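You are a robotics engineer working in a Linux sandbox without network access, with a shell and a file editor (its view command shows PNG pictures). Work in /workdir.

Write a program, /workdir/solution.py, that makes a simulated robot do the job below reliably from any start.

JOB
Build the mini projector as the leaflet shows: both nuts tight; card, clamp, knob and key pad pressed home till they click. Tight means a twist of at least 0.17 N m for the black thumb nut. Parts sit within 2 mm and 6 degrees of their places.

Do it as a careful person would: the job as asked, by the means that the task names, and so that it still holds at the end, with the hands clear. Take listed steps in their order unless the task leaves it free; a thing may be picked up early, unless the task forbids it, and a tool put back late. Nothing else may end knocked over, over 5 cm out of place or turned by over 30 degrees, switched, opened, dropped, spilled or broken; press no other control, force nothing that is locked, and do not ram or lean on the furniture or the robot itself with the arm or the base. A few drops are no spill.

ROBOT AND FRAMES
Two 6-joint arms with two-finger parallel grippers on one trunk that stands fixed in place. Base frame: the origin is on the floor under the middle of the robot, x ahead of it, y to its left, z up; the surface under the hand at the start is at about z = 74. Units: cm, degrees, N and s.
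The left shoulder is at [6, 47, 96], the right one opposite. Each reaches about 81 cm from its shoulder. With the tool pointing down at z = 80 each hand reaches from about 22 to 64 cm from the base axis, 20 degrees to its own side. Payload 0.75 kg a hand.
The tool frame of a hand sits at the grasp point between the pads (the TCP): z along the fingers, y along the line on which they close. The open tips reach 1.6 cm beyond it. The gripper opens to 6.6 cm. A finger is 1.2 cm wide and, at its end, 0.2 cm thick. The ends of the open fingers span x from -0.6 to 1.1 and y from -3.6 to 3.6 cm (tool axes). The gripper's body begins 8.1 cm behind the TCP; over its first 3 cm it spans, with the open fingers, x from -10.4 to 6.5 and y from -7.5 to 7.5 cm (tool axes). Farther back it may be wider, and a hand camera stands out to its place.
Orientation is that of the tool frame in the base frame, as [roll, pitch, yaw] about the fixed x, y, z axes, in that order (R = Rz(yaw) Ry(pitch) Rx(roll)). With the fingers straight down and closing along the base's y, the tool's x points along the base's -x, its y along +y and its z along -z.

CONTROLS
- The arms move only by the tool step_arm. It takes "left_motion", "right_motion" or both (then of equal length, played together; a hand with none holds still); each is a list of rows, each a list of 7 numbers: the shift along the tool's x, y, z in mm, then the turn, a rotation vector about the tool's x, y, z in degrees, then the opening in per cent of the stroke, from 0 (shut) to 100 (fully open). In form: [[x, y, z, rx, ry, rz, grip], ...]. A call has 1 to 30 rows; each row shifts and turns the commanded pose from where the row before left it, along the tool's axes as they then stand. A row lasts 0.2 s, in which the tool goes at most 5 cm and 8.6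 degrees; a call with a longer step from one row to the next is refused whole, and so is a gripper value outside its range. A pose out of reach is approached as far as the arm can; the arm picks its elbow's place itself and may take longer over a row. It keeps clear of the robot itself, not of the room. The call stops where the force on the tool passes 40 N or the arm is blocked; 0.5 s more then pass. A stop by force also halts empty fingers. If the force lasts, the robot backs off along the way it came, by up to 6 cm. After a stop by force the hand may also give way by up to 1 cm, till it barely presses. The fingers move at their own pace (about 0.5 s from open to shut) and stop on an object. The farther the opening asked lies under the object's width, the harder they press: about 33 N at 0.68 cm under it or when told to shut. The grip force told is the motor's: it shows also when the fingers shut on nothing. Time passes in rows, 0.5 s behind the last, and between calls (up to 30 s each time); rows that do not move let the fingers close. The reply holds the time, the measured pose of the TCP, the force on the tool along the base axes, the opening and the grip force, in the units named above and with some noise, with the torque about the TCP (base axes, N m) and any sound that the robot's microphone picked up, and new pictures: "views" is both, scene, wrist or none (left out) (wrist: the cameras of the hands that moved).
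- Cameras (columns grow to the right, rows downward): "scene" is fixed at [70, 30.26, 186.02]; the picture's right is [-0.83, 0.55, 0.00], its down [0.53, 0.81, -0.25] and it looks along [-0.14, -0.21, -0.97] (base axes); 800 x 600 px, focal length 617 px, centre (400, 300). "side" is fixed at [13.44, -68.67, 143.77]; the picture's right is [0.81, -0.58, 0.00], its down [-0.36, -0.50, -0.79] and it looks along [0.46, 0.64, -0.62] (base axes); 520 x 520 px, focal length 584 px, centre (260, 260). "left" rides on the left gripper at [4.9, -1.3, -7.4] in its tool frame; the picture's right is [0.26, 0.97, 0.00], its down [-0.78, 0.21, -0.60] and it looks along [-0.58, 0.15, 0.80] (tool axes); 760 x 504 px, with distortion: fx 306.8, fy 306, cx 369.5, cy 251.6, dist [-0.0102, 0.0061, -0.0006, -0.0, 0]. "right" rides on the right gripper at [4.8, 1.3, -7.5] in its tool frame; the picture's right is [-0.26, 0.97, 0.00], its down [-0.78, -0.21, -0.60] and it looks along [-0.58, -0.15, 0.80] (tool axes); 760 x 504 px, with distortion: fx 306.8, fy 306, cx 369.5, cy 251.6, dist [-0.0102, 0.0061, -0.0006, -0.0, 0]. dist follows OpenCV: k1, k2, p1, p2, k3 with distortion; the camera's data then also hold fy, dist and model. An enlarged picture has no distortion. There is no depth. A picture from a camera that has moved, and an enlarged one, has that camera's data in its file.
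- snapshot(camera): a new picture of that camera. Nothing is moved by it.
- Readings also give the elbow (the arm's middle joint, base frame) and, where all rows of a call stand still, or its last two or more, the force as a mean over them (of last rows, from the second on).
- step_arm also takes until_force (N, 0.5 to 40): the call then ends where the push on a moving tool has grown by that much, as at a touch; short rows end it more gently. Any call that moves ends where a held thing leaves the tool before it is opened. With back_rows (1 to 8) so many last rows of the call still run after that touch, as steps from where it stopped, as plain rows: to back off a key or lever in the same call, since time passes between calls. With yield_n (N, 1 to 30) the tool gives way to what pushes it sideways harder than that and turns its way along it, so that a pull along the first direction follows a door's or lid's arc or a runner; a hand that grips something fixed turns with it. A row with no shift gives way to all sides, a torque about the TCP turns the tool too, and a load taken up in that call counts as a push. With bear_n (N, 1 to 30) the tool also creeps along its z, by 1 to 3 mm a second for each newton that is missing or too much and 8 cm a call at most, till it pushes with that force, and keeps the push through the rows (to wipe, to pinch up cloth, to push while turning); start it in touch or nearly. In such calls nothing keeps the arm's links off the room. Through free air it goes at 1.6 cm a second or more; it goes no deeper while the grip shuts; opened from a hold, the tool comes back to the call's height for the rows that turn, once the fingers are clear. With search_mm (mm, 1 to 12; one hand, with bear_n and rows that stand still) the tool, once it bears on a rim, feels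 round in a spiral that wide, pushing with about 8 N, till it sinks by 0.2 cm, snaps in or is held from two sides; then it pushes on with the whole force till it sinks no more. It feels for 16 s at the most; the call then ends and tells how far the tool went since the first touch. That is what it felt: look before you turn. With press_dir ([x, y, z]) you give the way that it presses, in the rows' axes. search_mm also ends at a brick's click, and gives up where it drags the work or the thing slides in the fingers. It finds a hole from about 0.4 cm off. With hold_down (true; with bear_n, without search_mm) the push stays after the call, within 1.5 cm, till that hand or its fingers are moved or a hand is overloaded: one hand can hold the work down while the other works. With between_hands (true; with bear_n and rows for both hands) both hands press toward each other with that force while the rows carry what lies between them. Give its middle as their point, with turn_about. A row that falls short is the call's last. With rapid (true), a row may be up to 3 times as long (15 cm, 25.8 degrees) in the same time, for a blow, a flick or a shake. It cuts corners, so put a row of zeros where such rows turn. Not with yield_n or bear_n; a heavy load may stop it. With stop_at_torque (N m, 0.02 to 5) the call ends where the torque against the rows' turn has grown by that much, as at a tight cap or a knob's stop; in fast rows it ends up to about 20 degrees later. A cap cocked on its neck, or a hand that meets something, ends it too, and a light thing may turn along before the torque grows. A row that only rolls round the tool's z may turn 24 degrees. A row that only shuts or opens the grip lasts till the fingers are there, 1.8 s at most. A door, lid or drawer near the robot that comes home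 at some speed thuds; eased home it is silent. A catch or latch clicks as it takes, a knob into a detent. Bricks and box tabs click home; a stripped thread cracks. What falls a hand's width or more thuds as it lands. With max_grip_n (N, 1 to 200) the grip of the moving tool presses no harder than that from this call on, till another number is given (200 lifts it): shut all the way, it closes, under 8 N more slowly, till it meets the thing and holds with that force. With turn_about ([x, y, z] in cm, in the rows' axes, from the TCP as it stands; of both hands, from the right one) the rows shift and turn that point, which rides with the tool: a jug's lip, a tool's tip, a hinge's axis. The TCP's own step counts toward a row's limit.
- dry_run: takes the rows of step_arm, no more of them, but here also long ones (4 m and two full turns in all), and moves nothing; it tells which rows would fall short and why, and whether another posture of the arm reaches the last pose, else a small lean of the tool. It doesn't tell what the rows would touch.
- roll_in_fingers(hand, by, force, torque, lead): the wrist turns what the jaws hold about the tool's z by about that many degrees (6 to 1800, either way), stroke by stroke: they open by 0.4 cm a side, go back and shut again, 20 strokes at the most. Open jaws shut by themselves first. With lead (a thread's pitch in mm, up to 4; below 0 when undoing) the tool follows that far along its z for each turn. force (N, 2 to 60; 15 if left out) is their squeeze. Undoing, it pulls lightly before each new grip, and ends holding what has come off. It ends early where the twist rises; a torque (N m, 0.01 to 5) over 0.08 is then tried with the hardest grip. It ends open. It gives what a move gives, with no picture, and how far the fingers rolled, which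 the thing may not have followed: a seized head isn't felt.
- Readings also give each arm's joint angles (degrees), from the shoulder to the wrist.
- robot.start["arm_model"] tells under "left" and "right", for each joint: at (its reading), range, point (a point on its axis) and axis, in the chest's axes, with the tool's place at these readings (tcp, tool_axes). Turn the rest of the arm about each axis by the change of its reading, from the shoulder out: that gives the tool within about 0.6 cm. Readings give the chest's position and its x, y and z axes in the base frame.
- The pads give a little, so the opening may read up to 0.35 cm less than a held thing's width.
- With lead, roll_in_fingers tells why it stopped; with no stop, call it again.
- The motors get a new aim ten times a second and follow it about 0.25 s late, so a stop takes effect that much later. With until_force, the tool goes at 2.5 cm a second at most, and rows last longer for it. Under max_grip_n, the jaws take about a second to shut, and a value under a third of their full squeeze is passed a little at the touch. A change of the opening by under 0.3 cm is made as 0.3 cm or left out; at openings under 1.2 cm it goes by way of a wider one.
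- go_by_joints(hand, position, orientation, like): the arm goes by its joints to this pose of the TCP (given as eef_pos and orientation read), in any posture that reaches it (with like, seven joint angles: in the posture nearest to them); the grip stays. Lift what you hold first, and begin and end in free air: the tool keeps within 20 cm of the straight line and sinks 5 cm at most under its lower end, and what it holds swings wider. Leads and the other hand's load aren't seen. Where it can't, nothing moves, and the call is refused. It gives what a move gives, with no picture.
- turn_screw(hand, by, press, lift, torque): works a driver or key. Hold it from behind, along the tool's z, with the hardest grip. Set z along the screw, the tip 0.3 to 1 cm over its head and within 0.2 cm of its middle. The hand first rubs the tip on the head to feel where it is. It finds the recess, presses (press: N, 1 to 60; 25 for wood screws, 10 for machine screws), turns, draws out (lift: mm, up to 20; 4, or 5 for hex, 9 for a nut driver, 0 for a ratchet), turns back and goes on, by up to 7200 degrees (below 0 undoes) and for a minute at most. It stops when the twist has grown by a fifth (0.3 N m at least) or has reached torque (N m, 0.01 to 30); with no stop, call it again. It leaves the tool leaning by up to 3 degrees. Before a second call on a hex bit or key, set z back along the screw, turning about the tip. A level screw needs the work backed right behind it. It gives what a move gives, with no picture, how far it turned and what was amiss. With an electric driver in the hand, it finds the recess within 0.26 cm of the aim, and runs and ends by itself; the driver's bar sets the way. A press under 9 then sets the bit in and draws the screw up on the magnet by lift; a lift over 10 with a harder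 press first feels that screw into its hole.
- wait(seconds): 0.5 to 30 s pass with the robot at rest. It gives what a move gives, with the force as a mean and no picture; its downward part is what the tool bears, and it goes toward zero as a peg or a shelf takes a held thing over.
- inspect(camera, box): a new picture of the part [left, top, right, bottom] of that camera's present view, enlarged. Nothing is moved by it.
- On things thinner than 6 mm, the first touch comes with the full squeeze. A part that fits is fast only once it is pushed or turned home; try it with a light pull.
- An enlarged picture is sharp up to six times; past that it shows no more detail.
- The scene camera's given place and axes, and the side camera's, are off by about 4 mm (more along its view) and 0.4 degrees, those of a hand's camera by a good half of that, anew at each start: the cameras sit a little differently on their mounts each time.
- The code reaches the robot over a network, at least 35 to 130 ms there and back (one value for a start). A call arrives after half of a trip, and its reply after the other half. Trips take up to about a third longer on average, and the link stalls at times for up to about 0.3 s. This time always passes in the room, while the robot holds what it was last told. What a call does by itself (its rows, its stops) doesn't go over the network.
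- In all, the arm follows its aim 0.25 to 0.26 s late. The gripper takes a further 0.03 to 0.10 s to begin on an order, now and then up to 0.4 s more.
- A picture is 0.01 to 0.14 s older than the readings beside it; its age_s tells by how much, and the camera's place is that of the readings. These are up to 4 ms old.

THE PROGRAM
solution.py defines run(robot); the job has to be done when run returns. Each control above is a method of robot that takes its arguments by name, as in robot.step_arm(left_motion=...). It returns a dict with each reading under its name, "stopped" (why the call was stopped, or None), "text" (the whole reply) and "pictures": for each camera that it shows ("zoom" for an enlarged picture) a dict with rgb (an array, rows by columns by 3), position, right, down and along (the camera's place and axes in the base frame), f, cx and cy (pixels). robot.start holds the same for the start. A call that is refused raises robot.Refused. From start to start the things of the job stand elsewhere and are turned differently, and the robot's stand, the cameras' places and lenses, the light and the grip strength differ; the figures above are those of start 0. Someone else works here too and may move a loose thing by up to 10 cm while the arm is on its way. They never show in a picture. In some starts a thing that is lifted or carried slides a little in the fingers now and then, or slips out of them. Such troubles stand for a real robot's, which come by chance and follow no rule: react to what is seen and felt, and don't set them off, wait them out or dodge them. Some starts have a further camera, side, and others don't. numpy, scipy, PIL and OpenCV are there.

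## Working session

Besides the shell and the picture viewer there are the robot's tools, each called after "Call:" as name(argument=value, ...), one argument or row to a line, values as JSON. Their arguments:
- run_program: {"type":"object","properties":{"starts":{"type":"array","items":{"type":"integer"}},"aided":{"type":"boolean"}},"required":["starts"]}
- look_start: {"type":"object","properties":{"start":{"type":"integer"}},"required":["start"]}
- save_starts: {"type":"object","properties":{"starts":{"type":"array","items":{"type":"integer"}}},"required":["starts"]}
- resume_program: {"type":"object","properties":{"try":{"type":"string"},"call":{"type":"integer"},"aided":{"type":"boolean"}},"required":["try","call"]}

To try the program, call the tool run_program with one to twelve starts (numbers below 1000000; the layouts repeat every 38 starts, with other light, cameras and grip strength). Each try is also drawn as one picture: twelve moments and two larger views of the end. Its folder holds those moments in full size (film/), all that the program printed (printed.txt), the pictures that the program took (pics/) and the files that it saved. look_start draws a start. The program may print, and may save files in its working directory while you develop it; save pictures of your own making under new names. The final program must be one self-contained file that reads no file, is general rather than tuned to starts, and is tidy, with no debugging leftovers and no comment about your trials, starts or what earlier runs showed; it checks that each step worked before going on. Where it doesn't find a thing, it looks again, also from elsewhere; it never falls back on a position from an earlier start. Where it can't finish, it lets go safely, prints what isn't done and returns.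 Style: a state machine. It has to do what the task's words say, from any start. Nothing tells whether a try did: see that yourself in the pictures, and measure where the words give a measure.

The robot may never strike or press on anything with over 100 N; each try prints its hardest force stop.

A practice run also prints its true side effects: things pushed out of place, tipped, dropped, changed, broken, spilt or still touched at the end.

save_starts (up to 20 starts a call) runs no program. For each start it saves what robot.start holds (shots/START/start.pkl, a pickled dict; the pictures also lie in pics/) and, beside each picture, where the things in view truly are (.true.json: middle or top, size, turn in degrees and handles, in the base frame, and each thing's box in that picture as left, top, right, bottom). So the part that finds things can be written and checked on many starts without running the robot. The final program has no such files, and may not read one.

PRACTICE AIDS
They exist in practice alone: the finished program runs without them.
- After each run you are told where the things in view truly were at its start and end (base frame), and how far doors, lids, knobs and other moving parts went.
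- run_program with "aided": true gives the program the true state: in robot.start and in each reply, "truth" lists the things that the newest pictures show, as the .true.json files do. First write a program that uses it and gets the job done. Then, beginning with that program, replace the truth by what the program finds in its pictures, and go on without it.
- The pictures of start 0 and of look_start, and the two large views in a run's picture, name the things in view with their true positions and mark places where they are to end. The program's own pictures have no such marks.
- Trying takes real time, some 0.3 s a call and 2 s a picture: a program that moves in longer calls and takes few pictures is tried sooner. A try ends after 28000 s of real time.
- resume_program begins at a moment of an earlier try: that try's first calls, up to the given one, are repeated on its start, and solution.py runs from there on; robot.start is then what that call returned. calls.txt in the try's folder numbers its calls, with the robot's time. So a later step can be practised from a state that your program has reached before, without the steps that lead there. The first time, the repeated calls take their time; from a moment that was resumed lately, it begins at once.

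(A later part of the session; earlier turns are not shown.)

View /tmp/s.png

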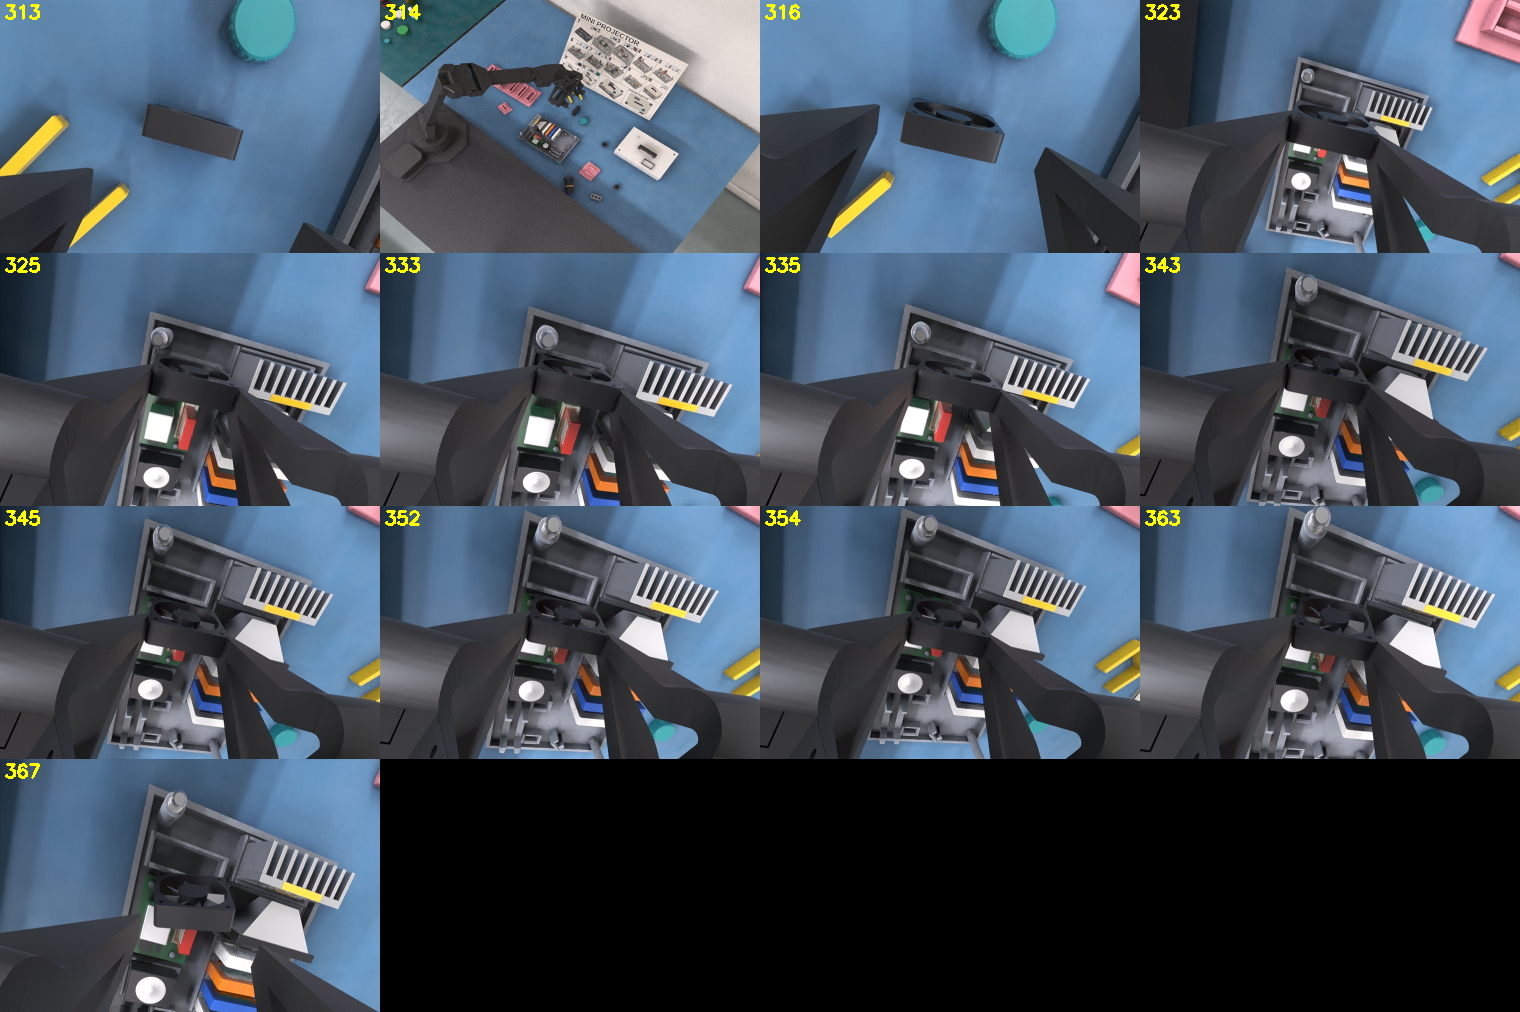

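```bash
cd /workdir; sed -n 137,152p src/80_job.py; sed -n 362,536p src/80_job.py; sed -n 625,675p src/80_job.py
```

```text
        return pose is not None

    def look(self, thing, slacks, least=0.27):
        """Measures a thing, after the thing it sits in. Returns the picture, and which of them is not there."""
        view = self.world.view(self.arm.hand, thing.centre, thing.shape.radius + 2)
        host_seen = not thing.host or self.world.measure(view, thing.host, slacks)
        if thing.host and host_seen and self.world.measure(view, thing, SNUG, 0.22) or self.world.measure(view, thing, slacks, least):
            return view, None
        return view, thing if host_seen else thing.host

    def audit(self):
        moved = self.world.audit()
        if moved:
            raise Trouble("the %s has been moved" % moved[0].name)

    # -- finding things
        return self.carry

    def fingers_full(self):
        return self.arm.opening > max(self.thing.grip.width - 0.55, 0.12)

    def check_hold(self, view, lead=1.18):
        if not self.fingers_full():
            raise Trouble("the %s has left the fingers" % self.thing.name)
        if not self.world.measure(view, self.thing, NARROW + ((0.8, 30),), 0.16, lead):
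            raise Trouble("the %s does not show in the fingers" % self.thing.name)

    # -- placing

    def goal(self):
        """The tool pose that would put the held part in its place."""
        goal = self.leg.goal
        if self.seating:
            goal = min((self.host.pose @ self.step.seat @ twin for twin in self.thing.kind.twins), key=lambda T: gap(T, goal)[1])
        return goal @ inv(self.thing.local)

    def close_view(self):
        return self.world.view(self.arm.hand, self.thing.centre, 12 if self.thing.kind.large else 6.5)

    def sight(self, host_in_view=True, lead=1.18):
        """One picture for both the held part and the place it goes to."""
        view = self.close_view()
        self.check_hold(view, lead)
        if self.seating and host_in_view:
            self.sight_work(view)

    def sight_work(self, view):
        if not self.world.measure(view, self.chassis, NARROW):
            self.world.forget(self.chassis)
            raise Trouble("the %s is not where it was" % self.chassis.name)
        if self.host is not self.chassis:
            self.world.measure(view, self.host, SNUG)

    def shown(self, pose):
        """How many of the chassis's edges the camera would see, from this tool pose, past the hand and its load."""
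        arm, world, motion = self.arm, self.world, pose @ inv(self.arm.pose)
        view = View(self.robot.start["pictures"][arm.hand], types.SimpleNamespace(pose=pose @ arm.mount))
        others = [(shape, motion @ T) for shape, T in arm.hand_items() + [(self.thing.shape, self.thing.pose)]]
        others += world.obstacles(self.thing, self.chassis) + [(t.shape, t.pose) for t in world.riders(self.chassis)]
        return len(Outline(view, self.chassis.shape, self.chassis.pose, others, 400).uv)

    def beside(self, pose):
        """A pose near this one from which a large part in the hand does not hide the chassis."""
        thing, obstacles = self.thing, self.world.obstacles(self.thing)

        def cost(T):
            way = [blend(T, pose, share) for share in (0, 0.3, 0.6)]
            room = min(clearance(shape, B @ local, obstacles, 2) for B in way for shape, local in ((thing.shape, thing.local), (PALM, np.eye(4))))
            return strain(self.arm.hand, T) + gap(T, pose)[0] / 5 + 600 / (10 + self.shown(T)) + 100 * (room < 1.2)

        return min([pose] + [shift(distance * math.cos(bearing), distance * math.sin(bearing), rise) @ pose
                             for bearing in np.arange(0, 360, 30) * DEG for distance in (13, 18) for rise in (1, 6)], key=cost)

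    def carry(self):
        """Brings the part over its goal. If it has slid in the fingers, the plan is made anew."""
        arm, thing = self.arm, self.thing
        pose = raised(self.goal(), lift_for(thing.shape, self.leg.goal))
        blinds = self.seating and thing.kind.large
        self.travel(arm, self.beside(pose) if blinds else pose)
        self.sight(not blinds or self.shown(arm.pose) > 30)
        if blinds or not self.seating:
            self.audit()
        distance, angle = gap(inv(squared(thing.local, thing.grip)), self.leg.grip.pose)
        if (distance > 0.45 or angle > 8) and self.fumbles < 3:
            self.fumbles += 0.5
            return self.choose
        if blinds:
            arm.glide(line(arm.pose, raised(self.goal(), lift_for(thing.shape, self.leg.goal))))
        return self.insert if self.seating else self.set_down

    def height(self):
        """How far the held part's foot is above its place."""
        return -self.arm.miss(self.goal(), self.thing.local[:3, 3])[2]

    def way_down(self, gate):
        """Poses that bring the held part squarely over a gate and down toward it."""
        arm = self.arm
        above = raised(gate, max(arm.pose[2, 3] - gate[2, 3], 2 * RUN_IN))
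        return line(arm.pose, above) + line(above, raised(gate, 2 * RUN_IN))

    def set_down(self):
        arm, goal = self.arm, self.goal()
        arm.line_up(goal, self.way_down(goal), 0.0)
        arm.creep(goal, 0.3, 0.5)
        arm.creep(goal, -0.3)
        return self.release

    def insert(self):
        """Lowers the part into its seat. If it cannot be rocked in, it is lifted and aimed anew."""
        arm, depth, large = self.arm, self.step.depth, self.thing.kind.large
        for attempt in range(4):
            mouth = 5.6 if large and not attempt else depth
            gate = raised(self.goal(), mouth)
            arm.line_up(gate, self.way_down(gate), 0.5 if large else 1.0)
            self.sight(not large, 1.18 if attempt % 2 else 1.45)
            gate = raised(self.goal(), mouth)
            for height, gain in ((2.2, 0.5), (1.2, 0.4), (0.75, 0.5), (0.35, 0.4), (-0.5, 0.0)):
                if height + depth - mouth < arm.height - 0.3:
                    arm.creep(gate, height + depth - mouth, gain)
            note("descend", self, self.height(), depth, arm.miss(self.goal(), self.thing.local[:3, 3]))
            if self.height() < depth - 0.35 and self.step.finish != "screw":
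                arm.creep(gate, -mouth - (0.25 if self.step.finish or large else 0.1))
            if self.work_in():
                return self.press if self.step.finish == "click" else self.release
        raise Trouble("the %s does not enter its seat" % self.thing.name)

    def rock_down(self, levels):
        """Rocks the part toward the bottom of its guides, more firmly while it sticks."""
        arm, catch, levels = self.arm, CATCH[self.step.finish], list(levels)
        for _ in range(3 * len(levels)):
            if not levels or self.clicked or self.height() < max(catch + 0.12, 0.22):
                break
            before, (force, size) = self.height(), levels[0]
            arm.rock(raised(self.goal(), max(catch, before - 0.3)), force, size if before > self.step.depth - 0.4 else min(size, 0.15))
            note("rock", self, len(ROCKING) - len(levels), before)
            if self.height() > before - 0.15:
                levels.pop(0)

    def work_in(self):
        """True once the part is well inside its guides. A picture tells whether it has only slid up in the fingers."""
        self.rock_down(ROCKING)
        if not self.clicked:
            before, height = self.thing.local, self.height()
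            self.world.measure(self.close_view(), self.thing, NARROW, lead=1.6)
            if gap(before, self.thing.local)[1] > 9:
                raise Trouble("the %s has turned in the fingers" % self.thing.name)
            if self.height() > height + 0.12:
                self.rock_down(ROCKING[:2])
        return self.clicked or self.height() < self.step.depth - (0.2 if self.step.finish else 0.4)

    def press(self):
        """Pushes the part home through the grip, harder and harder until it clicks."""
        arm = self.arm
        pose = raised(arm.pose, -max(0.0, min(self.height(), 0.25)))
        for force in (10, 15, 20):
            note("press", self, force, self.height())
            if self.clicked:
                break
            arm.send([arm.leaning(pose, force)] * 2)
        note("press", self, 0, self.height())
        return self.release

    def release(self):
        arm, thing = self.arm, self.thing
        if self.seating:
            arm.send([arm.leaning(arm.pose, 0)])
            thing.attach(self.host, thing.pose, SET_FREE)
            self.chassis.loosen(NUDGED)
        else:
            held_at = thing.pose
            self.world.lay(thing, held_at)
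            thing.fade(0.0, spread(0.4, 0.02, 0.1, 3))
            thing.moves += 1
            thing.doubtful = self.fumbles >= 1 or gap(held_at, thing.pose)[1] > 8 or thing.kind.rest_near(held_at)[0] >= thing.kind.usual
        if self.seating and self.step.finish == "screw":
            self.turned = 0.0
            return self.screw
        self.withdraw(self.leg.grip.span + (0.5 if self.seating else 1.0))
        if self.seating and self.step.finish == "click" and not self.clicked:
            return self.push_home
        return self.verify if self.seating else self.choose

    def withdraw(self, opening):
        """Opens the fingers and draws them off, going on past the stop that tells of the thing leaving them."""
        arm = self.arm
        arm.set_grip(opening)
        top = raised(arm.pose, max(5.0, self.headroom(arm)), way_out(arm.pose))
        try:
            arm.glide(line(arm.pose, top, 1.5))
        except Trouble:
            arm.glide(line(arm.pose, top, 1.5))
        return self.verify

    def seat(self):
        """The part's place in its host's frame, turned as the part is."""
        return min((self.step.seat @ twin for twin in self.thing.kind.twins), key=lambda T: gap(T, self.thing.local)[1])

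    def shows_seated(self):
        """Looks at the seat, from other sides too if a picture does not tell. Two pictures that agree on another
        pose, or one that is very clear about it, put the part there."""
        thing, seat, merits, strays = self.thing, self.seat(), [], []
        for swing in (None, 60, -60, 0):
            if swing is None or self.peer(self.arm, apply(self.host.pose @ seat, thing.shape.centre), 22, swing):
                view = self.close_view()
                self.world.measure(view, self.chassis, SNUG if thing.kind.large else NARROW)
                snug, loose = self.world.sits(view, thing, self.host.pose @ seat)
                if snug > max(0.25, loose.merit - 0.07) and not strays or (self.turned or 0) > 1400:
                    return True
                merits.append((snug, loose.merit))
                stray = inv(self.host.pose) @ loose.pose
                sunk = apply(stray, thing.shape.centre)[2] < apply(seat, thing.shape.centre)[2] - 0.12
                if loose.merit > max(0.27, snug + 0.04) and not sunk and not thing.kind.alike(stray, seat, 0.17):
                    if any(thing.kind.alike(stray, other, 0.2) for _, other in strays):
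                        break
                    strays.append((loose.merit, stray))
                elif snug > max(0.25, 0.6 * loose.merit):
                    return True
        else:
            snug, loose = np.mean(merits, 0)
            if snug > max(0.22, 0.62 * loose):
                return True
        if strays:
            thing.attach(self.host, self.host.pose @ max(strays, key=lambda pair: pair[0])[1], spread(0.2, 0.2, 3, 3))
        else:
            self.world.forget(thing)
        return False

    def verify(self):
        """A step is done when the part has clicked or, if it has no catch, shows in its seat."""
        thing, seat = self.thing, self.seat()
        if not self.clicked and not self.shows_seated():
            raise Trouble("the %s does not sit in its place" % thing.name)
        if self.step.finish == "click" and not self.clicked:
            raise Trouble("the %s has not clicked" % thing.name)
        thing.attach(self.host, self.host.pose @ seat, spread(0.025, 0.01, 0.2, 0.3))
        thing.seated, self.turned, self.arm.heard = True, None, ""
        note("seated", self)
        if self.steps.pop(0).name == "cover":
            self.world.close_up(self.chassis)
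        return self.choose

    # -- when something went wrong
```

```bash
cd /workdir; cat dev/seg.py; for d in runs/04[024]_start*; do awk -v n=$(basename $d) '/plan fan/{on=1} on&&/DOWN/{dn++} on&&/ROCK/{r++} on&&/VERIFY #/{v=v" "$5"/"$7} on&&/SEATED fan/{print n, "down",dn,"rock",r+0,v,$0; exit}' $d/log.txt; done | cut -c1-150
```

```text
import sys,re
run,a,b=sys.argv[1],int(sys.argv[2]),int(sys.argv[3]); c=0; out=[]
for l in open('/workdir/runs/%s/log.txt'%run):
    m=re.match(r'([A-Z_]+) t=\d+ cpu=\d+ c(\d+)',l)
    if m: c=int(m.group(2))
    if a<=c<=b and 'servo' not in l and 'fingers 0' not in l:
        if m: out.append('\n%s c%d'%(m.group(1),c)) if m.group(1) not in('CHOOSE','RECOVER','LIFT','RELEASE') else None
        else: out.append(' | '+re.sub(r'; the commanded.*','',l.strip()) [:170] if len(sys.argv)>4 or not l.startswith('   see') else ' | '+re.sub(r' d=\[.*\] \[[^]]*\]','',l.strip())[4:])
print(''.join(out))
040_start76 down 1 rock 0  0.51/0.55    SEATED fan [0.6 -0.5 -0.0]
040_start77 down 1 rock 0  0.31/0.32    SEATED fan [0.5 -0.5 -0.0]
040_start78 down 12 rock 11  0.61/0.61 0.50/0.59 0.57/0.51 0.54/0.52 0.70/0.70 snug/loose snug/loose snug/loose snug/loose 0.27/0.28    SEATED fan [0.
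040_start79 down 1 rock 0  0.47/0.52    SEATED fan [1.0 -1.0 0.0]
040_start80 down 1 rock 2  0.33/0.37    SEATED fan [-0.1 -1.6 2.0] OFF
040_start81 down 2 rock 0  0.42/0.58 0.21/0.33 0.33/0.35    SEATED fan [0.6 -0.1 0.0]
040_start82 down 1 rock 0  0.31/0.46 0.42/0.52    SEATED fan [0.6 -0.1 -0.0]
040_start83 down 1 rock 2  0.41/0.41    SEATED fan [-0.0 -0.0 0.0]
040_start84 down 1 rock 0  0.38/0.50 0.43/0.41    SEATED fan [-0.2 1.0 -0.0]
040_start85 down 14 rock 5  0.49/0.48 0.48/0.54 0.66/0.67 0.54/0.55 snug/loose snug/loose snug/loose snug/loose snug/loose snug/loose snug/loose 0.49/
040_start86 down 1 rock 2  0.35/0.41    SEATED fan [1.0 -1.0 0.0]
040_start87 down 1 rock 2  0.30/0.46 0.47/0.48    SEATED fan [-0.4 -0.2 0.0]
042_start100 down 19 rock 18  0.58/0.59 0.47/0.55 0.50/0.45 0.64/0.56 0.59/0.60 snug/loose snug/loose snug/loose snug/loose snug/loose snug/loose 0.49
042_start89 down 1 rock 5  0.46/0.29    SEATED fan [0.4 0.1 -0.0]
042_start90 down 2 rock 0  0.37/0.49 0.41/0.40    SEATED fan [-0.8 0.2 0.0]
042_start91 down 1 rock 2  0.43/0.53 0.40/0.33    SEATED fan [-0.6 0.2 0.0]
042_start92 down 1 rock 0  0.36/0.38    SEATED fan [0.2 -0.1 0.0]
042_start93 down 1 rock 0  0.32/0.48 0.31/0.23    SEATED fan [-0.1 -1.1 0.0]
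042_start94 down 1 rock 0  0.33/0.47 0.42/0.38    SEATED fan [0.1 -1.1 -0.0]
042_start95 down 1 rock 2  0.43/0.50 0.42/0.46 0.40/0.50 0.41/0.36    SEATED fan [-0.3 -0.6 0.0]
042_start96 down 1 rock 0  0.37/0.46 0.40/0.48 0.29/0.37 0.31/0.29    SEATED fan [0.6 -0.5 0.0]
042_start97 down 1 rock 2  0.43/0.50    SEATED fan [0.0 0.1 0.0]
042_start98 down 1 rock 0  0.62/0.62    SEATED fan [0.3 -1.1 -0.0]
042_start99 down 1 rock 0  0.41/0.43    SEATED fan [0.3 -0.1 -0.0]
044_start101 down 1 rock 3  0.32/0.36    SEATED fan [0.9 -2.3 2.0] OFF
044_start102 down 1 rock 0  0.31/0.47 0.36/0.39    SEATED fan [-0.0 -0.8 -0.0]
044_start103 down 1 rock 0  0.30/0.47 0.29/0.46 0.46/0.46    SEATED fan [-0.0 -0.0 0.0]
044_start104 down 1 rock 0  0.53/0.55    SEATED fan [0.6 -0.5 0.0]
044_start105 down 1 rock 0  0.30/0.30    SEATED fan [-0.3 0.0 0.0]
044_start106 down 1 rock 0  0.41/0.48    SEATED fan [-0.2 -1.0 0.0]
044_start107 down 1 rock 2  0.40/0.42    SEATED fan [-0.5 1.1 0.0]
044_start108 down 1 rock 0  0.30/0.38 0.37/0.37    SEATED fan [-0.5 -0.2 0.0]
044_start109 down 1 rock 2  0.64/0.64    SEATED fan [0.0 0.1 0.0]
044_start110 down 1 rock 6  0.41/0.18    SEATED fan [0.1 -1.7 2.0] OFF
044_start111 down 1 rock 0  0.50/0.47    SEATED fan [0.3 -1.2 0.0]
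044_start112 down 1 rock 0  0.40/0.46    SEATED fan [0.3 -0.1 0.0]
```

```bash
cd /workdir; grep -n "def " src/60_sight.py; grep -n "def sits" -A32 src/60_sight.py; grep -n "def measure" -A60 src/60_sight.py | head -120
```

```text
11:def model_error(ray, radius):
21:    def __init__(self, belief, name):
27:    def become(self, name):
31:    def host(self):
35:    def held(self):
39:    def known(self):
43:    def centre(self):
50:    def __init__(self, robot):
63:    def named(self, name):
66:    def missing(self):
69:    def riders(self, frame):
72:    def load(self, thing):
76:    def forget(self, thing):
81:    def close_up(self, chassis):
86:    def obstacles(self, *without):
90:    def occluders(self, view, *without):
96:    def room(self, points, *without):
107:    def view(self, eye, centre=None, radius=0.0):
124:    def lever(self, camera, frame, shape):
128:    def doubt(self, camera, frame, shape):
132:    def absorb(self, camera, frame, shape, found):
142:    def measure(self, view, thing, slacks, least=0.27, lead=1.18):
161:    def turned_round(self, view, thing):
175:    def sits(self, view, thing, seat):
186:    def audit(self):
206:    def measure_fingers(self, view, arm):
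217:    def free_pixels(self, view):
229:    def blobs(self, view, least):
241:    def guesses(self, view, direction, radius, names):
243:        def ground(z):
280:    def lay(self, thing, pose):
287:    def enter(self, thing, camera, found):
291:    def inland(self, view, point):
295:    def credible(self, view, thing, pose):
305:    def discover(self, eye):
332:    def glimpse(self, view, thing):
340:    def put(self, thing, found):
353:    def rummage(self, eye, thing):
368:    def reconsider(self, looks, thing, rivals):
175:    def sits(self, view, thing, seat):
176-        """How well a view shows a thing in its seat, and the best fit that is free to leave the seat."""
177-        others, riders = self.occluders(view, thing), self.load(thing)
178-        doubt = 1.5 * self.doubt(view.camera, thing.host, thing.host.shape)
179-        lever = adjoint(shift(*thing.host.centre - apply(seat, thing.shape.centre)))
180-        foot = adjoint(shift(*-apply(seat, thing.shape.centre)) @ seat)
181-        play = spread(0.04, 0.03, 0.8, 0.8) + foot @ spread(0, 0, 0 if thing.kind.large else 1.5, 0) @ foot.T
182-        snug, loose = (fit(view, thing.shape, seat, lever @ doubt @ lever.T + free, others, riders) for free in (play, spread(0.3, 0.5, 8, 8)))
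183-        note("verify", thing, view, snug, loose, offset(thing.shape, seat, loose.pose))
184-        return snug.merit, loose
185-
186-    def audit(self):
187-        """Checks with the scene camera that no cloth shows where a thing should be. Returns the things that have moved."""
188-        view, moved = self.view("scene"), []
189-        cloth = np.linalg.norm(view.departure[..., 1:], axis=2) < 0.12
190-        hidden = silhouette(view, [item for arm in self.arms.values() for item in arm.hand_items() + arm.link_items()], 3)
191-        for thing in self.things:
192-            if thing.found and not thing.parent and thing.name != "leaflet":
193-                body = cv2.erode(silhouette(view, [(thing.shape, thing.pose)]).astype(np.uint8), np.ones((5, 5), np.uint8)) > 0
194-                shown = cloth[body & ~hidden]
195-                if len(shown) > 0.5 * body.sum() and shown.sum() > 8 + (thing.sheen + 0.06) * len(shown):
196-                    note("audit", thing, shown.sum(), len(shown))
197-                    before = thing.pose
198-                    if not self.measure(self.view("scene", thing.centre, thing.shape.radius + 2), thing, WIDE):
199-                        self.forget(thing)
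200-                    if thing.found and gap(before, thing.pose)[0] < 0.8:
201-                        thing.sheen = min(shown.mean(), 0.6)
202-                    else:
203-                        moved.append(thing)
204-        return moved
205-
206-    def measure_fingers(self, view, arm):
207-        """The fingers in the hand's own picture show how its camera is mounted."""
142:    def measure(self, view, thing, slacks, least=0.27, lead=1.18):
143-        """Fits a known thing in a view, allowing in turn for each slack (cm, degrees). A slacker fit is believed
144-        only if it is better by this lead. True if the thing was seen."""
145-        others, riders, tried, least = self.occluders(view, thing), self.load(thing), [], min(least, thing.least)
146-        for move, spin in slacks:
147-            free = spread(move, move, spin, spin) if thing.parent else spread(move, 0.05, 0.3, spin)
148-            if thing.held:
149-                pivot = adjoint(shift(*-thing.centre) @ thing.parent.pose @ shift(*PINCH))
150-                free = pivot @ np.diag(np.square([move, move / 3, move, spin * DEG / 3, spin * DEG, spin * DEG / 3])) @ pivot.T
151-            prior = 1.5 * self.doubt(view.camera, thing, thing.shape) + free
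152-            tried.append(fit(view, thing.shape, thing.pose, prior, others, riders))
153-            if tried[-1].merit > least + 0.15:
154-                break
155-        found = max(tried, key=lambda f: f.merit / lead ** min(tried.index(f), 1.3))
156-        note("measure", thing, view, found)
157-        if found.merit > least:
158-            self.absorb(view.camera, thing, thing.shape, found)
159-        return found.merit > least
160-
161-    def turned_round(self, view, thing):
162-        """Whether a thing on the table fits the view better after a quarter or half turn."""
163-        others, prior, poses = self.occluders(view, thing), spread(0.25, 0.05, 0.5, 3), [thing.pose]
164-        for angle in (180,) if thing.kind.large else (90, 180, 270):
165-            pose = shift(*thing.centre) @ turn(2, angle) @ shift(*-thing.centre) @ thing.pose
166-            if not any(thing.kind.alike(pose @ guise, other, 0.1) for other in poses for guise in thing.kind.guises):
167-                poses.append(pose)
168-        fits = [fit(view, thing.shape, pose, prior, others) for pose in poses] if len(poses) > 1 else [Fit(thing.pose)]
169-        best = max(fits, key=lambda found: found.merit)
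170-        note("turns", thing.name, np.array([found.merit for found in fits]))
171-        if best.merit > fits[0].merit + 0.03:
172-            self.enter(thing, view.camera, best)
173-        return best.merit > fits[0].merit + 0.03
174-
175-    def sits(self, view, thing, seat):
176-        """How well a view shows a thing in its seat, and the best fit that is free to leave the seat."""
177-        others, riders = self.occluders(view, thing), self.load(thing)
178-        doubt = 1.5 * self.doubt(view.camera, thing.host, thing.host.shape)
179-        lever = adjoint(shift(*thing.host.centre - apply(seat, thing.shape.centre)))
180-        foot = adjoint(shift(*-apply(seat, thing.shape.centre)) @ seat)
181-        play = spread(0.04, 0.03, 0.8, 0.8) + foot @ spread(0, 0, 0 if thing.kind.large else 1.5, 0) @ foot.T
182-        snug, loose = (fit(view, thing.shape, seat, lever @ doubt @ lever.T + free, others, riders) for free in (play, spread(0.3, 0.5, 8, 8)))
183-        note("verify", thing, view, snug, loose, offset(thing.shape, seat, loose.pose))
184-        return snug.merit, loose
185-
186-    def audit(self):
187-        """Checks with the scene camera that no cloth shows where a thing should be. Returns the things that have moved."""
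188-        view, moved = self.view("scene"), []
189-        cloth = np.linalg.norm(view.departure[..., 1:], axis=2) < 0.12
190-        hidden = silhouette(view, [item for arm in self.arms.values() for item in arm.hand_items() + arm.link_items()], 3)
191-        for thing in self.things:
192-            if thing.found and not thing.parent and thing.name != "leaflet":
193-                body = cv2.erode(silhouette(view, [(thing.shape, thing.pose)]).astype(np.uint8), np.ones((5, 5), np.uint8)) > 0
194-                shown = cloth[body & ~hidden]
195-                if len(shown) > 0.5 * body.sum() and shown.sum() > 8 + (thing.sheen + 0.06) * len(shown):
196-                    note("audit", thing, shown.sum(), len(shown))
197-                    before = thing.pose
198-                    if not self.measure(self.view("scene", thing.centre, thing.shape.radius + 2), thing, WIDE):
199-                        self.forget(thing)
200-                    if thing.found and gap(before, thing.pose)[0] < 0.8:
201-                        thing.sheen = min(shown.mean(), 0.6)
202-                    else:
--
206:    def measure_fingers(self, view, arm):
207-        """The fingers in the hand's own picture show how its camera is mounted."""
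208-        shape = jaws(round(arm.opening, 2))
209-        prior = 1.5 * self.doubt(view.camera, arm.tool, shape) + spread(0.02, 0.02, 0.1, 0.1)
210-        found = fit(view, shape, arm.pose, prior)
211-        note("fingers", arm, view, found)
212-        if found.merit > 0.4:
213-            self.absorb(view.camera, arm.tool, shape, found)
214-
215-    # -- finding missing things
216-
217-    def free_pixels(self, view):
218-        """Where the view shows the table, or its strip in the ledge's shade, with nothing known before it."""
219-        corners = np.vstack([self.table, self.table[self.table[:, 0] < LEDGE_FRONT + 3.5] - (3.5, 0)])
220-        slab = Shape([Solid([(x, y, z) for x, y in corners for z in (TABLE, TABLE + 0.1)], CLOTH, True)], 20)
221-        grid = pixel_grid((0, 0), view.size // 4 + 1) * 4
222-        places = view.on_plane(grid.reshape(-1, 2), TABLE)
223-        sides = slab.planes[np.abs(slab.planes[:, 2]) < 0.5]
224-        on_table = ((places @ sides[:, :3].T + sides[:, 3]).max(1) < -1).reshape(grid.shape[:2])
225-        on_table = np.kron(on_table, np.ones((4, 4), bool))[:view.size[1], :view.size[0]]
226-        margin = int(0.35 * view.scale_at(view.on_plane(view.size / 2, TABLE)) + 0.5)
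227-        return on_table & ~silhouette(view, self.occluders(view), margin)
228-
229-    def blobs(self, view, least):
230-        """Unexplained patches of at least this area (square cm), as (pixel, radius in cm)."""
231-        marked = (np.linalg.norm(view.departure[..., 1:], axis=2) > 0.19) & self.free_pixels(view)
232-        marked = cv2.morphologyEx(marked.astype(np.uint8), cv2.MORPH_OPEN, np.ones((3, 3), np.uint8))
233-        _, _, stats, middles = cv2.connectedComponentsWithStats(marked)
234-        found = []
235-        for (_, _, width, height, area), uv in zip(stats[1:], middles[1:]):
236-            scale = view.scale_at(view.on_plane(uv, TABLE))
237-            if area > least * scale ** 2:
238-                found.append((uv, math.hypot(width, height) / 2 / scale))
239-        return found
240-
241-    def guesses(self, view, direction, radius, names):
242-        """What the blob in this direction may be, as (merit, name, fit, contents)."""
243-        def ground(z):
244-            return view.on_plane(view.project(direction), z)
245-
246-        large = KINDS[names[0]].large
247-        small = view.shrunk(min(1.0, (2.0 if large else 5.5) / view.scale_at(ground(TABLE))))
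248-        matcher, drawn = Matcher(small, self.free_pixels(small)), []
249-        reach = int((0.4 * radius + 0.7) * small.scale_at(ground(TABLE)))
250-        for name in names:
251-            kind, contents = KINDS[name], self.load(self.named(name))
252-            for rest, load in itertools.product(kind.rests[:kind.usual], [contents, []] if name == "cradle" and contents else [contents]):
253-                span = 360 // sum(np.allclose((rest @ twin)[2, :3], rest[2, :3]) for twin in kind.twins)
254-                for yaw in range(-20, 21, 5) if name == "leaflet" else range(0, span, 15):
255-                    pose = turn(2, yaw) @ rest
256-                    centre = apply(pose, kind.shape.centre)
257-                    pose = shift(*ground(centre[2]) - centre) @ pose
258-                    drawn.append((*matcher.slide([(kind.shape, np.eye(4))] + load, pose, reach), name, load))
259-        drawn.sort(key=lambda entry: -entry[0])
260-        chosen, others = [], self.occluders(view)
261-        for gain, pose, name, load in drawn:
262-            alike = [T for _, T, n, _ in chosen if n == name]
263-            fresh = all(gap(T, pose @ twin)[1] > 35 for T in alike for twin in KINDS[name].twins)
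```

```bash
cd /workdir; grep -n "UNTIL\|VIEWS\|SAVE" dev/notes.py | cut -c1-240; sed -n 1,41p src/46_hunt.py | cut -c1-200; grep -n "^class \|^def \|    def " src/40_vision.py
```

```text
4:_N = [0]; _J = [None]; _SERVO = []; _T0 = _t.process_time(); _LOG = []; _VIEWS = []; _CALLS = [0]; _TRUTH = [[]]
54:    pickle.dump(_LOG, open('log.pkl', 'wb')); pickle.dump(_VIEWS, open('views.pkl', 'wb'))
56:    if _opt('VIEWS'):
57:        w = _J[0].world; same = [x for x in _VIEWS if x['id'] == id(v) and x['call'] == _CALLS[0]]
58:        _VIEWS.append(dict(n=n, id=id(v), call=_CALLS[0], jpg=same[0]['jpg'] if same else cv2.imencode('.jpg', v.rgb, [1, 94, cv2.IMWRITE_JPEG_SAMPLING_FACTOR, 0x111111])[1], f=v.f, centre=v.centre, camera=v.pose, name=t.name, pose=t.pos
74:        if a[1] == 'choose' and _opt('SAVE'):
80:        if job.troubles > _opt('TROUBLES', 99) or _CALLS[0] > _opt('CALLS', 1600) or (job.steps and job.steps[0].name == _opt('UNTIL')): raise SystemExit
89:        if _VIEWS: _VIEWS[-1]['rivals'] = [(m, f.pose) for m, f in R]


# ---------------------------------------------------------------- finding a part that may lie anyhow and on anything

HEADINGS = 16
TABLE_TOP = (Shape([box(150, 150, (-5, 0), CLOTH, True)], 100), shift(z=TABLE))


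def edge_levels(tones):
    """How clearly each pixel shows an edge across each heading."""
    du, dv = (cv2.Sobel(tones, cv2.CV_32F, 1 - k, k, scale=1 / 8) for k in (0, 1))
    energy = (du ** 2 + dv ** 2).sum(2) + 1e-9
    angles = np.arange(HEADINGS) * 2 * math.pi / HEADINGS
    return np.array([energy / (energy + 0.05 ** 2) * (((math.cos(a) * du + math.sin(a) * dv) ** 2).sum(2) / energy) ** 4 for a in angles])


def novel_edges(view, others, paints):
    """For each paint and heading, where a patch of that paint ends in an edge that the known things do not account for."""
    grid, block = pixel_grid((0, 0), view.size), np.ones((3, 3), np.uint8)
    drawing = tone(cast(view, others, grid.reshape(-1, 2))[3]).reshape(grid.shape[:2] + (3,))
    tones, maps = view.departure + tone(CLOTH), []
    for k, (seen, known) in enumerate(zip(edge_levels(tones), edge_levels(cv2.GaussianBlur(drawing, (0, 0), 0.6)))):
        inward = -1.3 * np.array([math.cos(2 * math.pi * k / HEADINGS), math.sin(2 * math.pi * k / HEADINGS)])
        inside = cv2.remap(tones, (grid + inward).astype(np.float32), None, cv2.INTER_LINEAR, borderMode=cv2.BORDER_REPLICATE)
        novel = seen * (1 - 0.75 * cv2.dilate(known, block))
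        for paint in paints:
            alike = np.exp(-(((inside - tone(0.8 * paint)) / (1.2, 0.35, 0.35)) ** 2).sum(2))
            maps.append(cv2.GaussianBlur(cv2.dilate((novel * (0.3 + 0.7 * alike)).astype(np.float32), block), (0, 0), 0.7))
    return np.array(maps).reshape(HEADINGS, len(paints), *grid.shape[:2])


def aspects(kind, count=110):
    """Turns that show a kind from all sides along +z, leaving out those that look like another."""
    k, found = np.arange(count) + 0.5, []
    for tilt, spin in zip(np.arccos(1 - 2 * k / count) / DEG, 137.508 * k):
        side = turn(1, tilt) @ turn(2, spin)
        if not any((side @ twin)[2, :3] @ other[2, :3] > 0.975 for twin in [*kind.twins, *kind.guises] for other in found):
            found.append(side)
    return found


5:class View:
8:    def __init__(self, picture, camera):
16:    def pose(self):
19:    def pixels(self, local):
22:    def project(self, points):
25:    def inside(self, uv, margin=2):
28:    def on_plane(self, uv, z):
34:    def scale_at(self, point):
38:    def frozen(self):
44:    def shrunk(self, factor):
49:    def tones(self, blur):
57:    def cloth(self):
64:    def departure(self):
68:    def table(self):
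79:    def lookup(self, uv, blur):
85:def camera_pose(picture):
95:def tone(rgb):
101:def cast(view, items, uv):
136:class Outline:
140:    def __init__(self, view, shape, pose, others, limit, side=1.3, only=None):
173:    def response(self, uv, blur):
182:def thin(count, limit):
186:def nudged(shape, pose, delta):
192:def offset(shape, start, pose):
197:def spread(move, rise, tilt, spin):
202:def rough_poses(view, shape, pose, cov, others, count, only=None):
220:    def rate(trials, table):
244:class Fit:
247:    def __init__(self, pose, cov=None, start=None, prior=None, merit=0.0):
251:def edge_matches(edges, reach):
262:def refine(view, shape, pose, start, cov, others, reaches, limit=400, only=None):
288:def fit(view, shape, start, cov, others=(), riders=(), count=3, only=None):
290:    def context(pose):
```

```bash
cd /workdir; grep -n "fan" src/*.py | cut -c1-260; cat dev/ld.py | head -40 | cut -c1-200
```

```text
src/30_parts.py:99:def fan():
src/30_parts.py:283:    "fan": Kind(fan(), HALF_TURN, [(1, (0, 0, 3.0), 4.0, 0), (0, (0, 0, 3.3), 1.2, 0.5), (2, (0, 0, 2.0), 4.0, 1.0)]),
src/30_parts.py:314:    step("fan", -6.6, -3.3, FLOOR, 1.2),
# load a saved job state: job=state('031_start18', call=None)
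import sys,glob,re,types,os,numpy as np
src=''.join(open(f).read() for f in sorted(glob.glob('/workdir/src/[1-9]*.py')))+open('/workdir/dev/notes.py').read().replace("_OUT = open('log.txt', 'w')","_OUT = __import__('sys').stdout")
import __main__
exec(compile(src,'solution','exec'),__main__.__dict__)
G=__main__.__dict__
def state(run,call=None):
    fs=sorted(glob.glob('/workdir/runs/%s/s*.pkl'%run),key=lambda f:int(re.findall(r's(\d+)\.pkl',f)[0]))
    f=[x for x in fs if call is None or int(re.findall(r's(\d+)\.pkl',x)[0])<=call][-1]
    proxy=G['_Proxy'](types.SimpleNamespace(start={},Refused=KeyError))
    job,proxy.start,c=G['_load'](f,proxy); G['_J'][0]=job; print('state',c)
    for t in job.world.things: t.__dict__.setdefault('doubtful',False); t.__dict__.setdefault('lost',False); t.__dict__.setdefault('least',1.0)
    job.world.__dict__.setdefault('phantoms',[])
    for v in proxy.start['pictures'].values(): v['rgb']=np.zeros(v['shape'],np.uint8)
    return job
```

```bash
cd /workdir; sed -n 136,310p src/40_vision.py; sed -n 97,112p src/30_parts.py; ./build.sh dev "DEV_TROUBLES=14; DEV_SAVE=1; DEV_VIEWS=1; DEV_UNTIL='lens'"
```

```text
class Outline:
    """The edges of a posed shape that a view should show, with the colour step expected across each.
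    Where the hue changes, lightness is trusted less."""

    def __init__(self, view, shape, pose, others, limit, side=1.3, only=None):
        T = inv(view.pose) @ pose
        facing = ((inv(T)[:3, 3] - shape.samples)[:, None] * shape.normals).sum(2) > 0
        local = apply(T, shape.samples)
        uv = view.pixels(local)
        wanted = np.where(shape.smooth, facing[:, 0] != facing[:, 1], facing.any(1))
        if only is not None:
            wanted &= only(shape.samples)
        index = np.flatnonzero(wanted & (local[:, 2] > 1) & view.inside(uv, 3))
        index = index[thin(len(index), 3 * limit)]
        local, uv = local[index], uv[index]
        run = view.pixels(local + 0.01 * shape.tangents[index] @ T[:3, :3].T) - uv
        normal = unit(run[:, ::-1] * [1, -1])
        owner, face, _, colour = cast(view, [(shape, pose)] + others, np.vstack([uv - side * normal, uv + side * normal]))
        solid = np.digitize(face, shape.face_start).reshape(2, -1)
        own = (owner == 0).reshape(2, -1) & (solid == np.digitize(shape.links[index, 2], shape.face_start))
        tones = tone(colour).reshape(2, -1, 3)
        trust = np.ones((len(uv), 3), np.float32)
        trust[:, 0] = 1 / np.hypot(1, np.linalg.norm((tones[1] - tones[0])[:, 1:], axis=1) / 0.25)
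        step = (tones[1] - tones[0]) * trust
        strength = np.linalg.norm(step, axis=1)
        lengthwise = np.linalg.norm(run, axis=1) * local[:, 2] / view.f > 0.002
        keep = np.flatnonzero(own.any(0) & (strength > 0.1) & lengthwise)
        keep = keep[thin(len(keep), limit)]
        self.view, self.index, self.uv, self.normal = view, index[keep], uv[keep], normal[keep]
        self.step, self.strength = unit(step[keep]).astype(np.float32), strength[keep]
        self.trust, self.weight = trust[keep, None], np.clip(self.strength / 0.4, 0.3, 1.5)
        self.scale = view.f / local[keep, 2]
        axes = view.pose[:3, :3].T
        slide = (axes[None, :2] - (local[keep, :2] / local[keep, 2:])[:, :, None] * axes[2]) * self.scale[:, None, None]
        lever = (shape.samples[self.index] - shape.centre) @ pose[:3, :3].T
        self.motion = np.concatenate([slide, np.cross(lever[:, None], slide)], 2)

    def response(self, uv, blur):
        """How well the picture shows each edge at its places uv (edges x places x 2), from 0 to 1."""
        reach = self.normal[:, None] * (0.5 + blur)
        seen = (self.view.lookup(uv + reach, blur) - self.view.lookup(uv - reach, blur)) * self.trust
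        agree = np.maximum(np.einsum("nkc,nc->nk", seen, self.step), 0)
        agree *= agree ** 2 / (np.einsum("nkc,nkc->nk", seen, seen) + 1e-6)
        return agree ** 2 / (agree ** 2 + (0.03 + 0.2 * self.strength[:, None]) ** 2), agree


def thin(count, limit):
    return np.arange(count) if count <= limit else np.sort(np.random.default_rng(0).choice(count, limit, False))


def nudged(shape, pose, delta):
    """The pose shifted, and turned about the shape's centre, in the frame's own axes."""
    centre = apply(pose, shape.centre)
    return shift(*centre) @ from_twist(delta) @ shift(*-centre) @ pose


def offset(shape, start, pose):
    centre = apply(start, shape.centre)
    return to_twist(shift(*-centre) @ pose @ inv(start) @ shift(*centre))


def spread(move, rise, tilt, spin):
    """Covariance of a pose from its deviations: level and upright in cm, tilt and spin in degrees."""
    return np.diag(np.square([move, move, rise, tilt * DEG, tilt * DEG, spin * DEG]))


def rough_poses(view, shape, pose, cov, others, count, only=None):
    """The few best alignments found by an annealed search through the prior."""
    edges = Outline(view, shape, pose, others, 160, only=only)
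    if len(edges.uv) < 8:
        return []
    root = np.linalg.cholesky(cov)
    motion = (edges.motion @ root).astype(np.float32)
    cells = 20
    cell = max(1.0, 3.0 * np.sqrt((motion ** 2).sum(2)).max(1).mean() / cells)
    grid = np.stack(np.meshgrid(*[np.arange(-cells, cells + 1)] * 2), -1).reshape(-1, 2).astype(np.float32) * cell
    places = edges.uv[:, None].astype(np.float32) + grid
    width = 2 * cells + 1
    patch = (edges.response(places, max(1.0, 0.5 * cell))[0] * (edges.weight / edges.weight.sum())[:, None])
    patch = patch.reshape(-1, width).astype(np.float32)
    wide = cv2.blur(cv2.dilate(patch, np.ones((3, 3), np.uint8)), (3, 3))
    base = (np.arange(len(motion)) * width * width).astype(np.int32)
    steps_u, steps_v = motion[:, 0].T / cell, motion[:, 1].T / cell

    def rate(trials, table):
        u = np.clip(trials @ steps_u + (cells + 0.5), 0, width - 1).astype(np.int32)
        v = np.clip(trials @ steps_v + (cells + 0.5), 0, width - 1).astype(np.int32)
        return table.ravel().take(base + v * width + u).sum(1) - 0.004 * (trials ** 2).sum(1)

    rng = np.random.default_rng(1)
    metric = np.einsum("nia,nib->ab", motion, motion) / len(motion) / cell ** 2
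    trials = (rng.standard_normal((2500, 6)) * 1.25).astype(np.float32)
    trials[0] = 0
    for size, table, kept in ((None, wide, 40), (1.5, wide, 16), (0.9, patch, 8), (0.5, patch, count)):
        if size:
            jitter = np.linalg.cholesky(np.linalg.inv(metric / size ** 2 + 4 * np.eye(6)))
            copies = np.repeat(trials, 1000 // len(trials), 0)
            trials = np.vstack([trials, copies + rng.standard_normal(copies.shape) @ jitter.T]).astype(np.float32)
        scores = rate(trials, table)
        best = []
        while len(best) < kept and scores.max() > -1:
            best.append((scores.max(), trials[scores.argmax()]))
            apart = trials - best[-1][1]
            scores[((apart @ metric) * apart).sum(1) < 9] = -1
        trials = np.array([t for _, t in best])
    return [nudged(shape, pose, root @ t) for score, t in best if score > 0.72 * best[0][0]]


class Fit:
    """A fitted pose with its covariance, the prior it began from, and a merit: about the share of edges found."""

    def __init__(self, pose, cov=None, start=None, prior=None, merit=0.0):
        self.pose, self.cov, self.start, self.prior, self.merit = pose, cov, start, prior, merit


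def edge_matches(edges, reach):
    """Candidate places along each edge's normal and how strongly the picture supports them."""
    pitch = max(0.5, reach / 12)
    steps = np.arange(-reach, reach + 0.01, pitch)
    level, raw = edges.response(edges.uv[:, None] + steps[None, :, None] * edges.normal[:, None], max(1.0, pitch))
    before, middle, after = raw[:, :-2], raw[:, 1:-1], raw[:, 2:]
    peak = (middle >= before) & (middle > after)
    fine = 0.5 * (before - after) / np.minimum(before - 2 * middle + after, -1e-6)
    return steps[1:-1] + pitch * np.where(peak, fine, 0), level[:, 1:-1] * peak


def refine(view, shape, pose, start, cov, others, reaches, limit=400, only=None):
    """Robust least squares on the edges, with the prior (start, cov)."""
    prior = np.linalg.inv(cov)
    for reach in reaches:
        edges = Outline(view, shape, pose, others, limit, only=only)
        if len(edges.uv) < 8:
            return Fit(pose)
        places, support = edge_matches(edges, reach)
        rows = np.einsum("ni,nia->na", edges.normal, edges.motion)
        weight, slack = edges.weight, 0.7 + 0.008 * edges.scale
        drift, delta = offset(shape, start, pose), np.zeros(6)
        for width in np.geomspace(max(reach / 2.5, 1.0), max(reach / 8, 0.5), 7):
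            sigma = np.maximum(width, slack)
            error = places - (rows @ delta)[:, None]
            odds = support * np.exp(-0.5 * (error / sigma[:, None]) ** 2)
            total = odds.sum(1)
            w = weight * total / (total + 0.15) / sigma ** 2 * min(1.0, 100 / len(rows))
            info = (rows.T * w) @ rows + prior
            pull = (odds * error).sum(1) / (total + 1e-9)
            delta = delta + np.linalg.solve(info, rows.T @ (w * pull) - prior @ (drift + delta))
        pose = nudged(shape, pose, delta)
    drift = offset(shape, start, pose)
    quality = float((weight * odds.max(1)).sum() / weight.sum())
    return Fit(pose, np.linalg.inv(info), start, cov, quality * len(rows) / (len(rows) + 10) - 0.002 * drift @ prior @ drift)


def fit(view, shape, start, cov, others=(), riders=(), count=3, only=None):
    """Aligns a shape with the view. Others stay where they are; riders move with the shape."""
    def context(pose):
        return list(others) + [(s, pose @ T) for s, T in riders]

    rough = rough_poses(view, shape, start, cov, context(start), count, only)
    tried = [refine(view, shape, T, start, cov, context(T), (9,), 200, only) for T in rough]
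    if not tried:
        return Fit(start)
    best = max(tried, key=lambda f: f.merit)
    return refine(view, shape, best.pose, start, cov, context(best.pose), (6, 3.5), only=only)


def fan():
    return [tile(0.6, 2.0, 4.0, 0.3, (52, 52, 52))]


def lens():
    black, glass = (62, 62, 64), (85, 80, 150)
    rings = ((1.465, (-1.81, 3.1), black, False), (1.79, (0.37, 0.81), (175, 140, 50), False), (1.775, (0.36, 0.82), black, False),
             (1.76, (-3.1, -1.81), black, False), (1.2, (3.1, 3.11), glass, True), (1.25, (-3.11, -3.1), glass, True))
    return [disc(r, span, colour, sides=36, ghost=ghost).moved(shift(z=1.75) @ turn(0, -90)) for r, span, colour, ghost in rings]


def clamp():
    return [box(2.4, 0.6, (4.2, 4.8), YELLOW)] + [box(x, 0.6, (0, 4.2), YELLOW) for x in ((1.8, 2.4), (-2.4, -1.8))]

3013 solution.py
```

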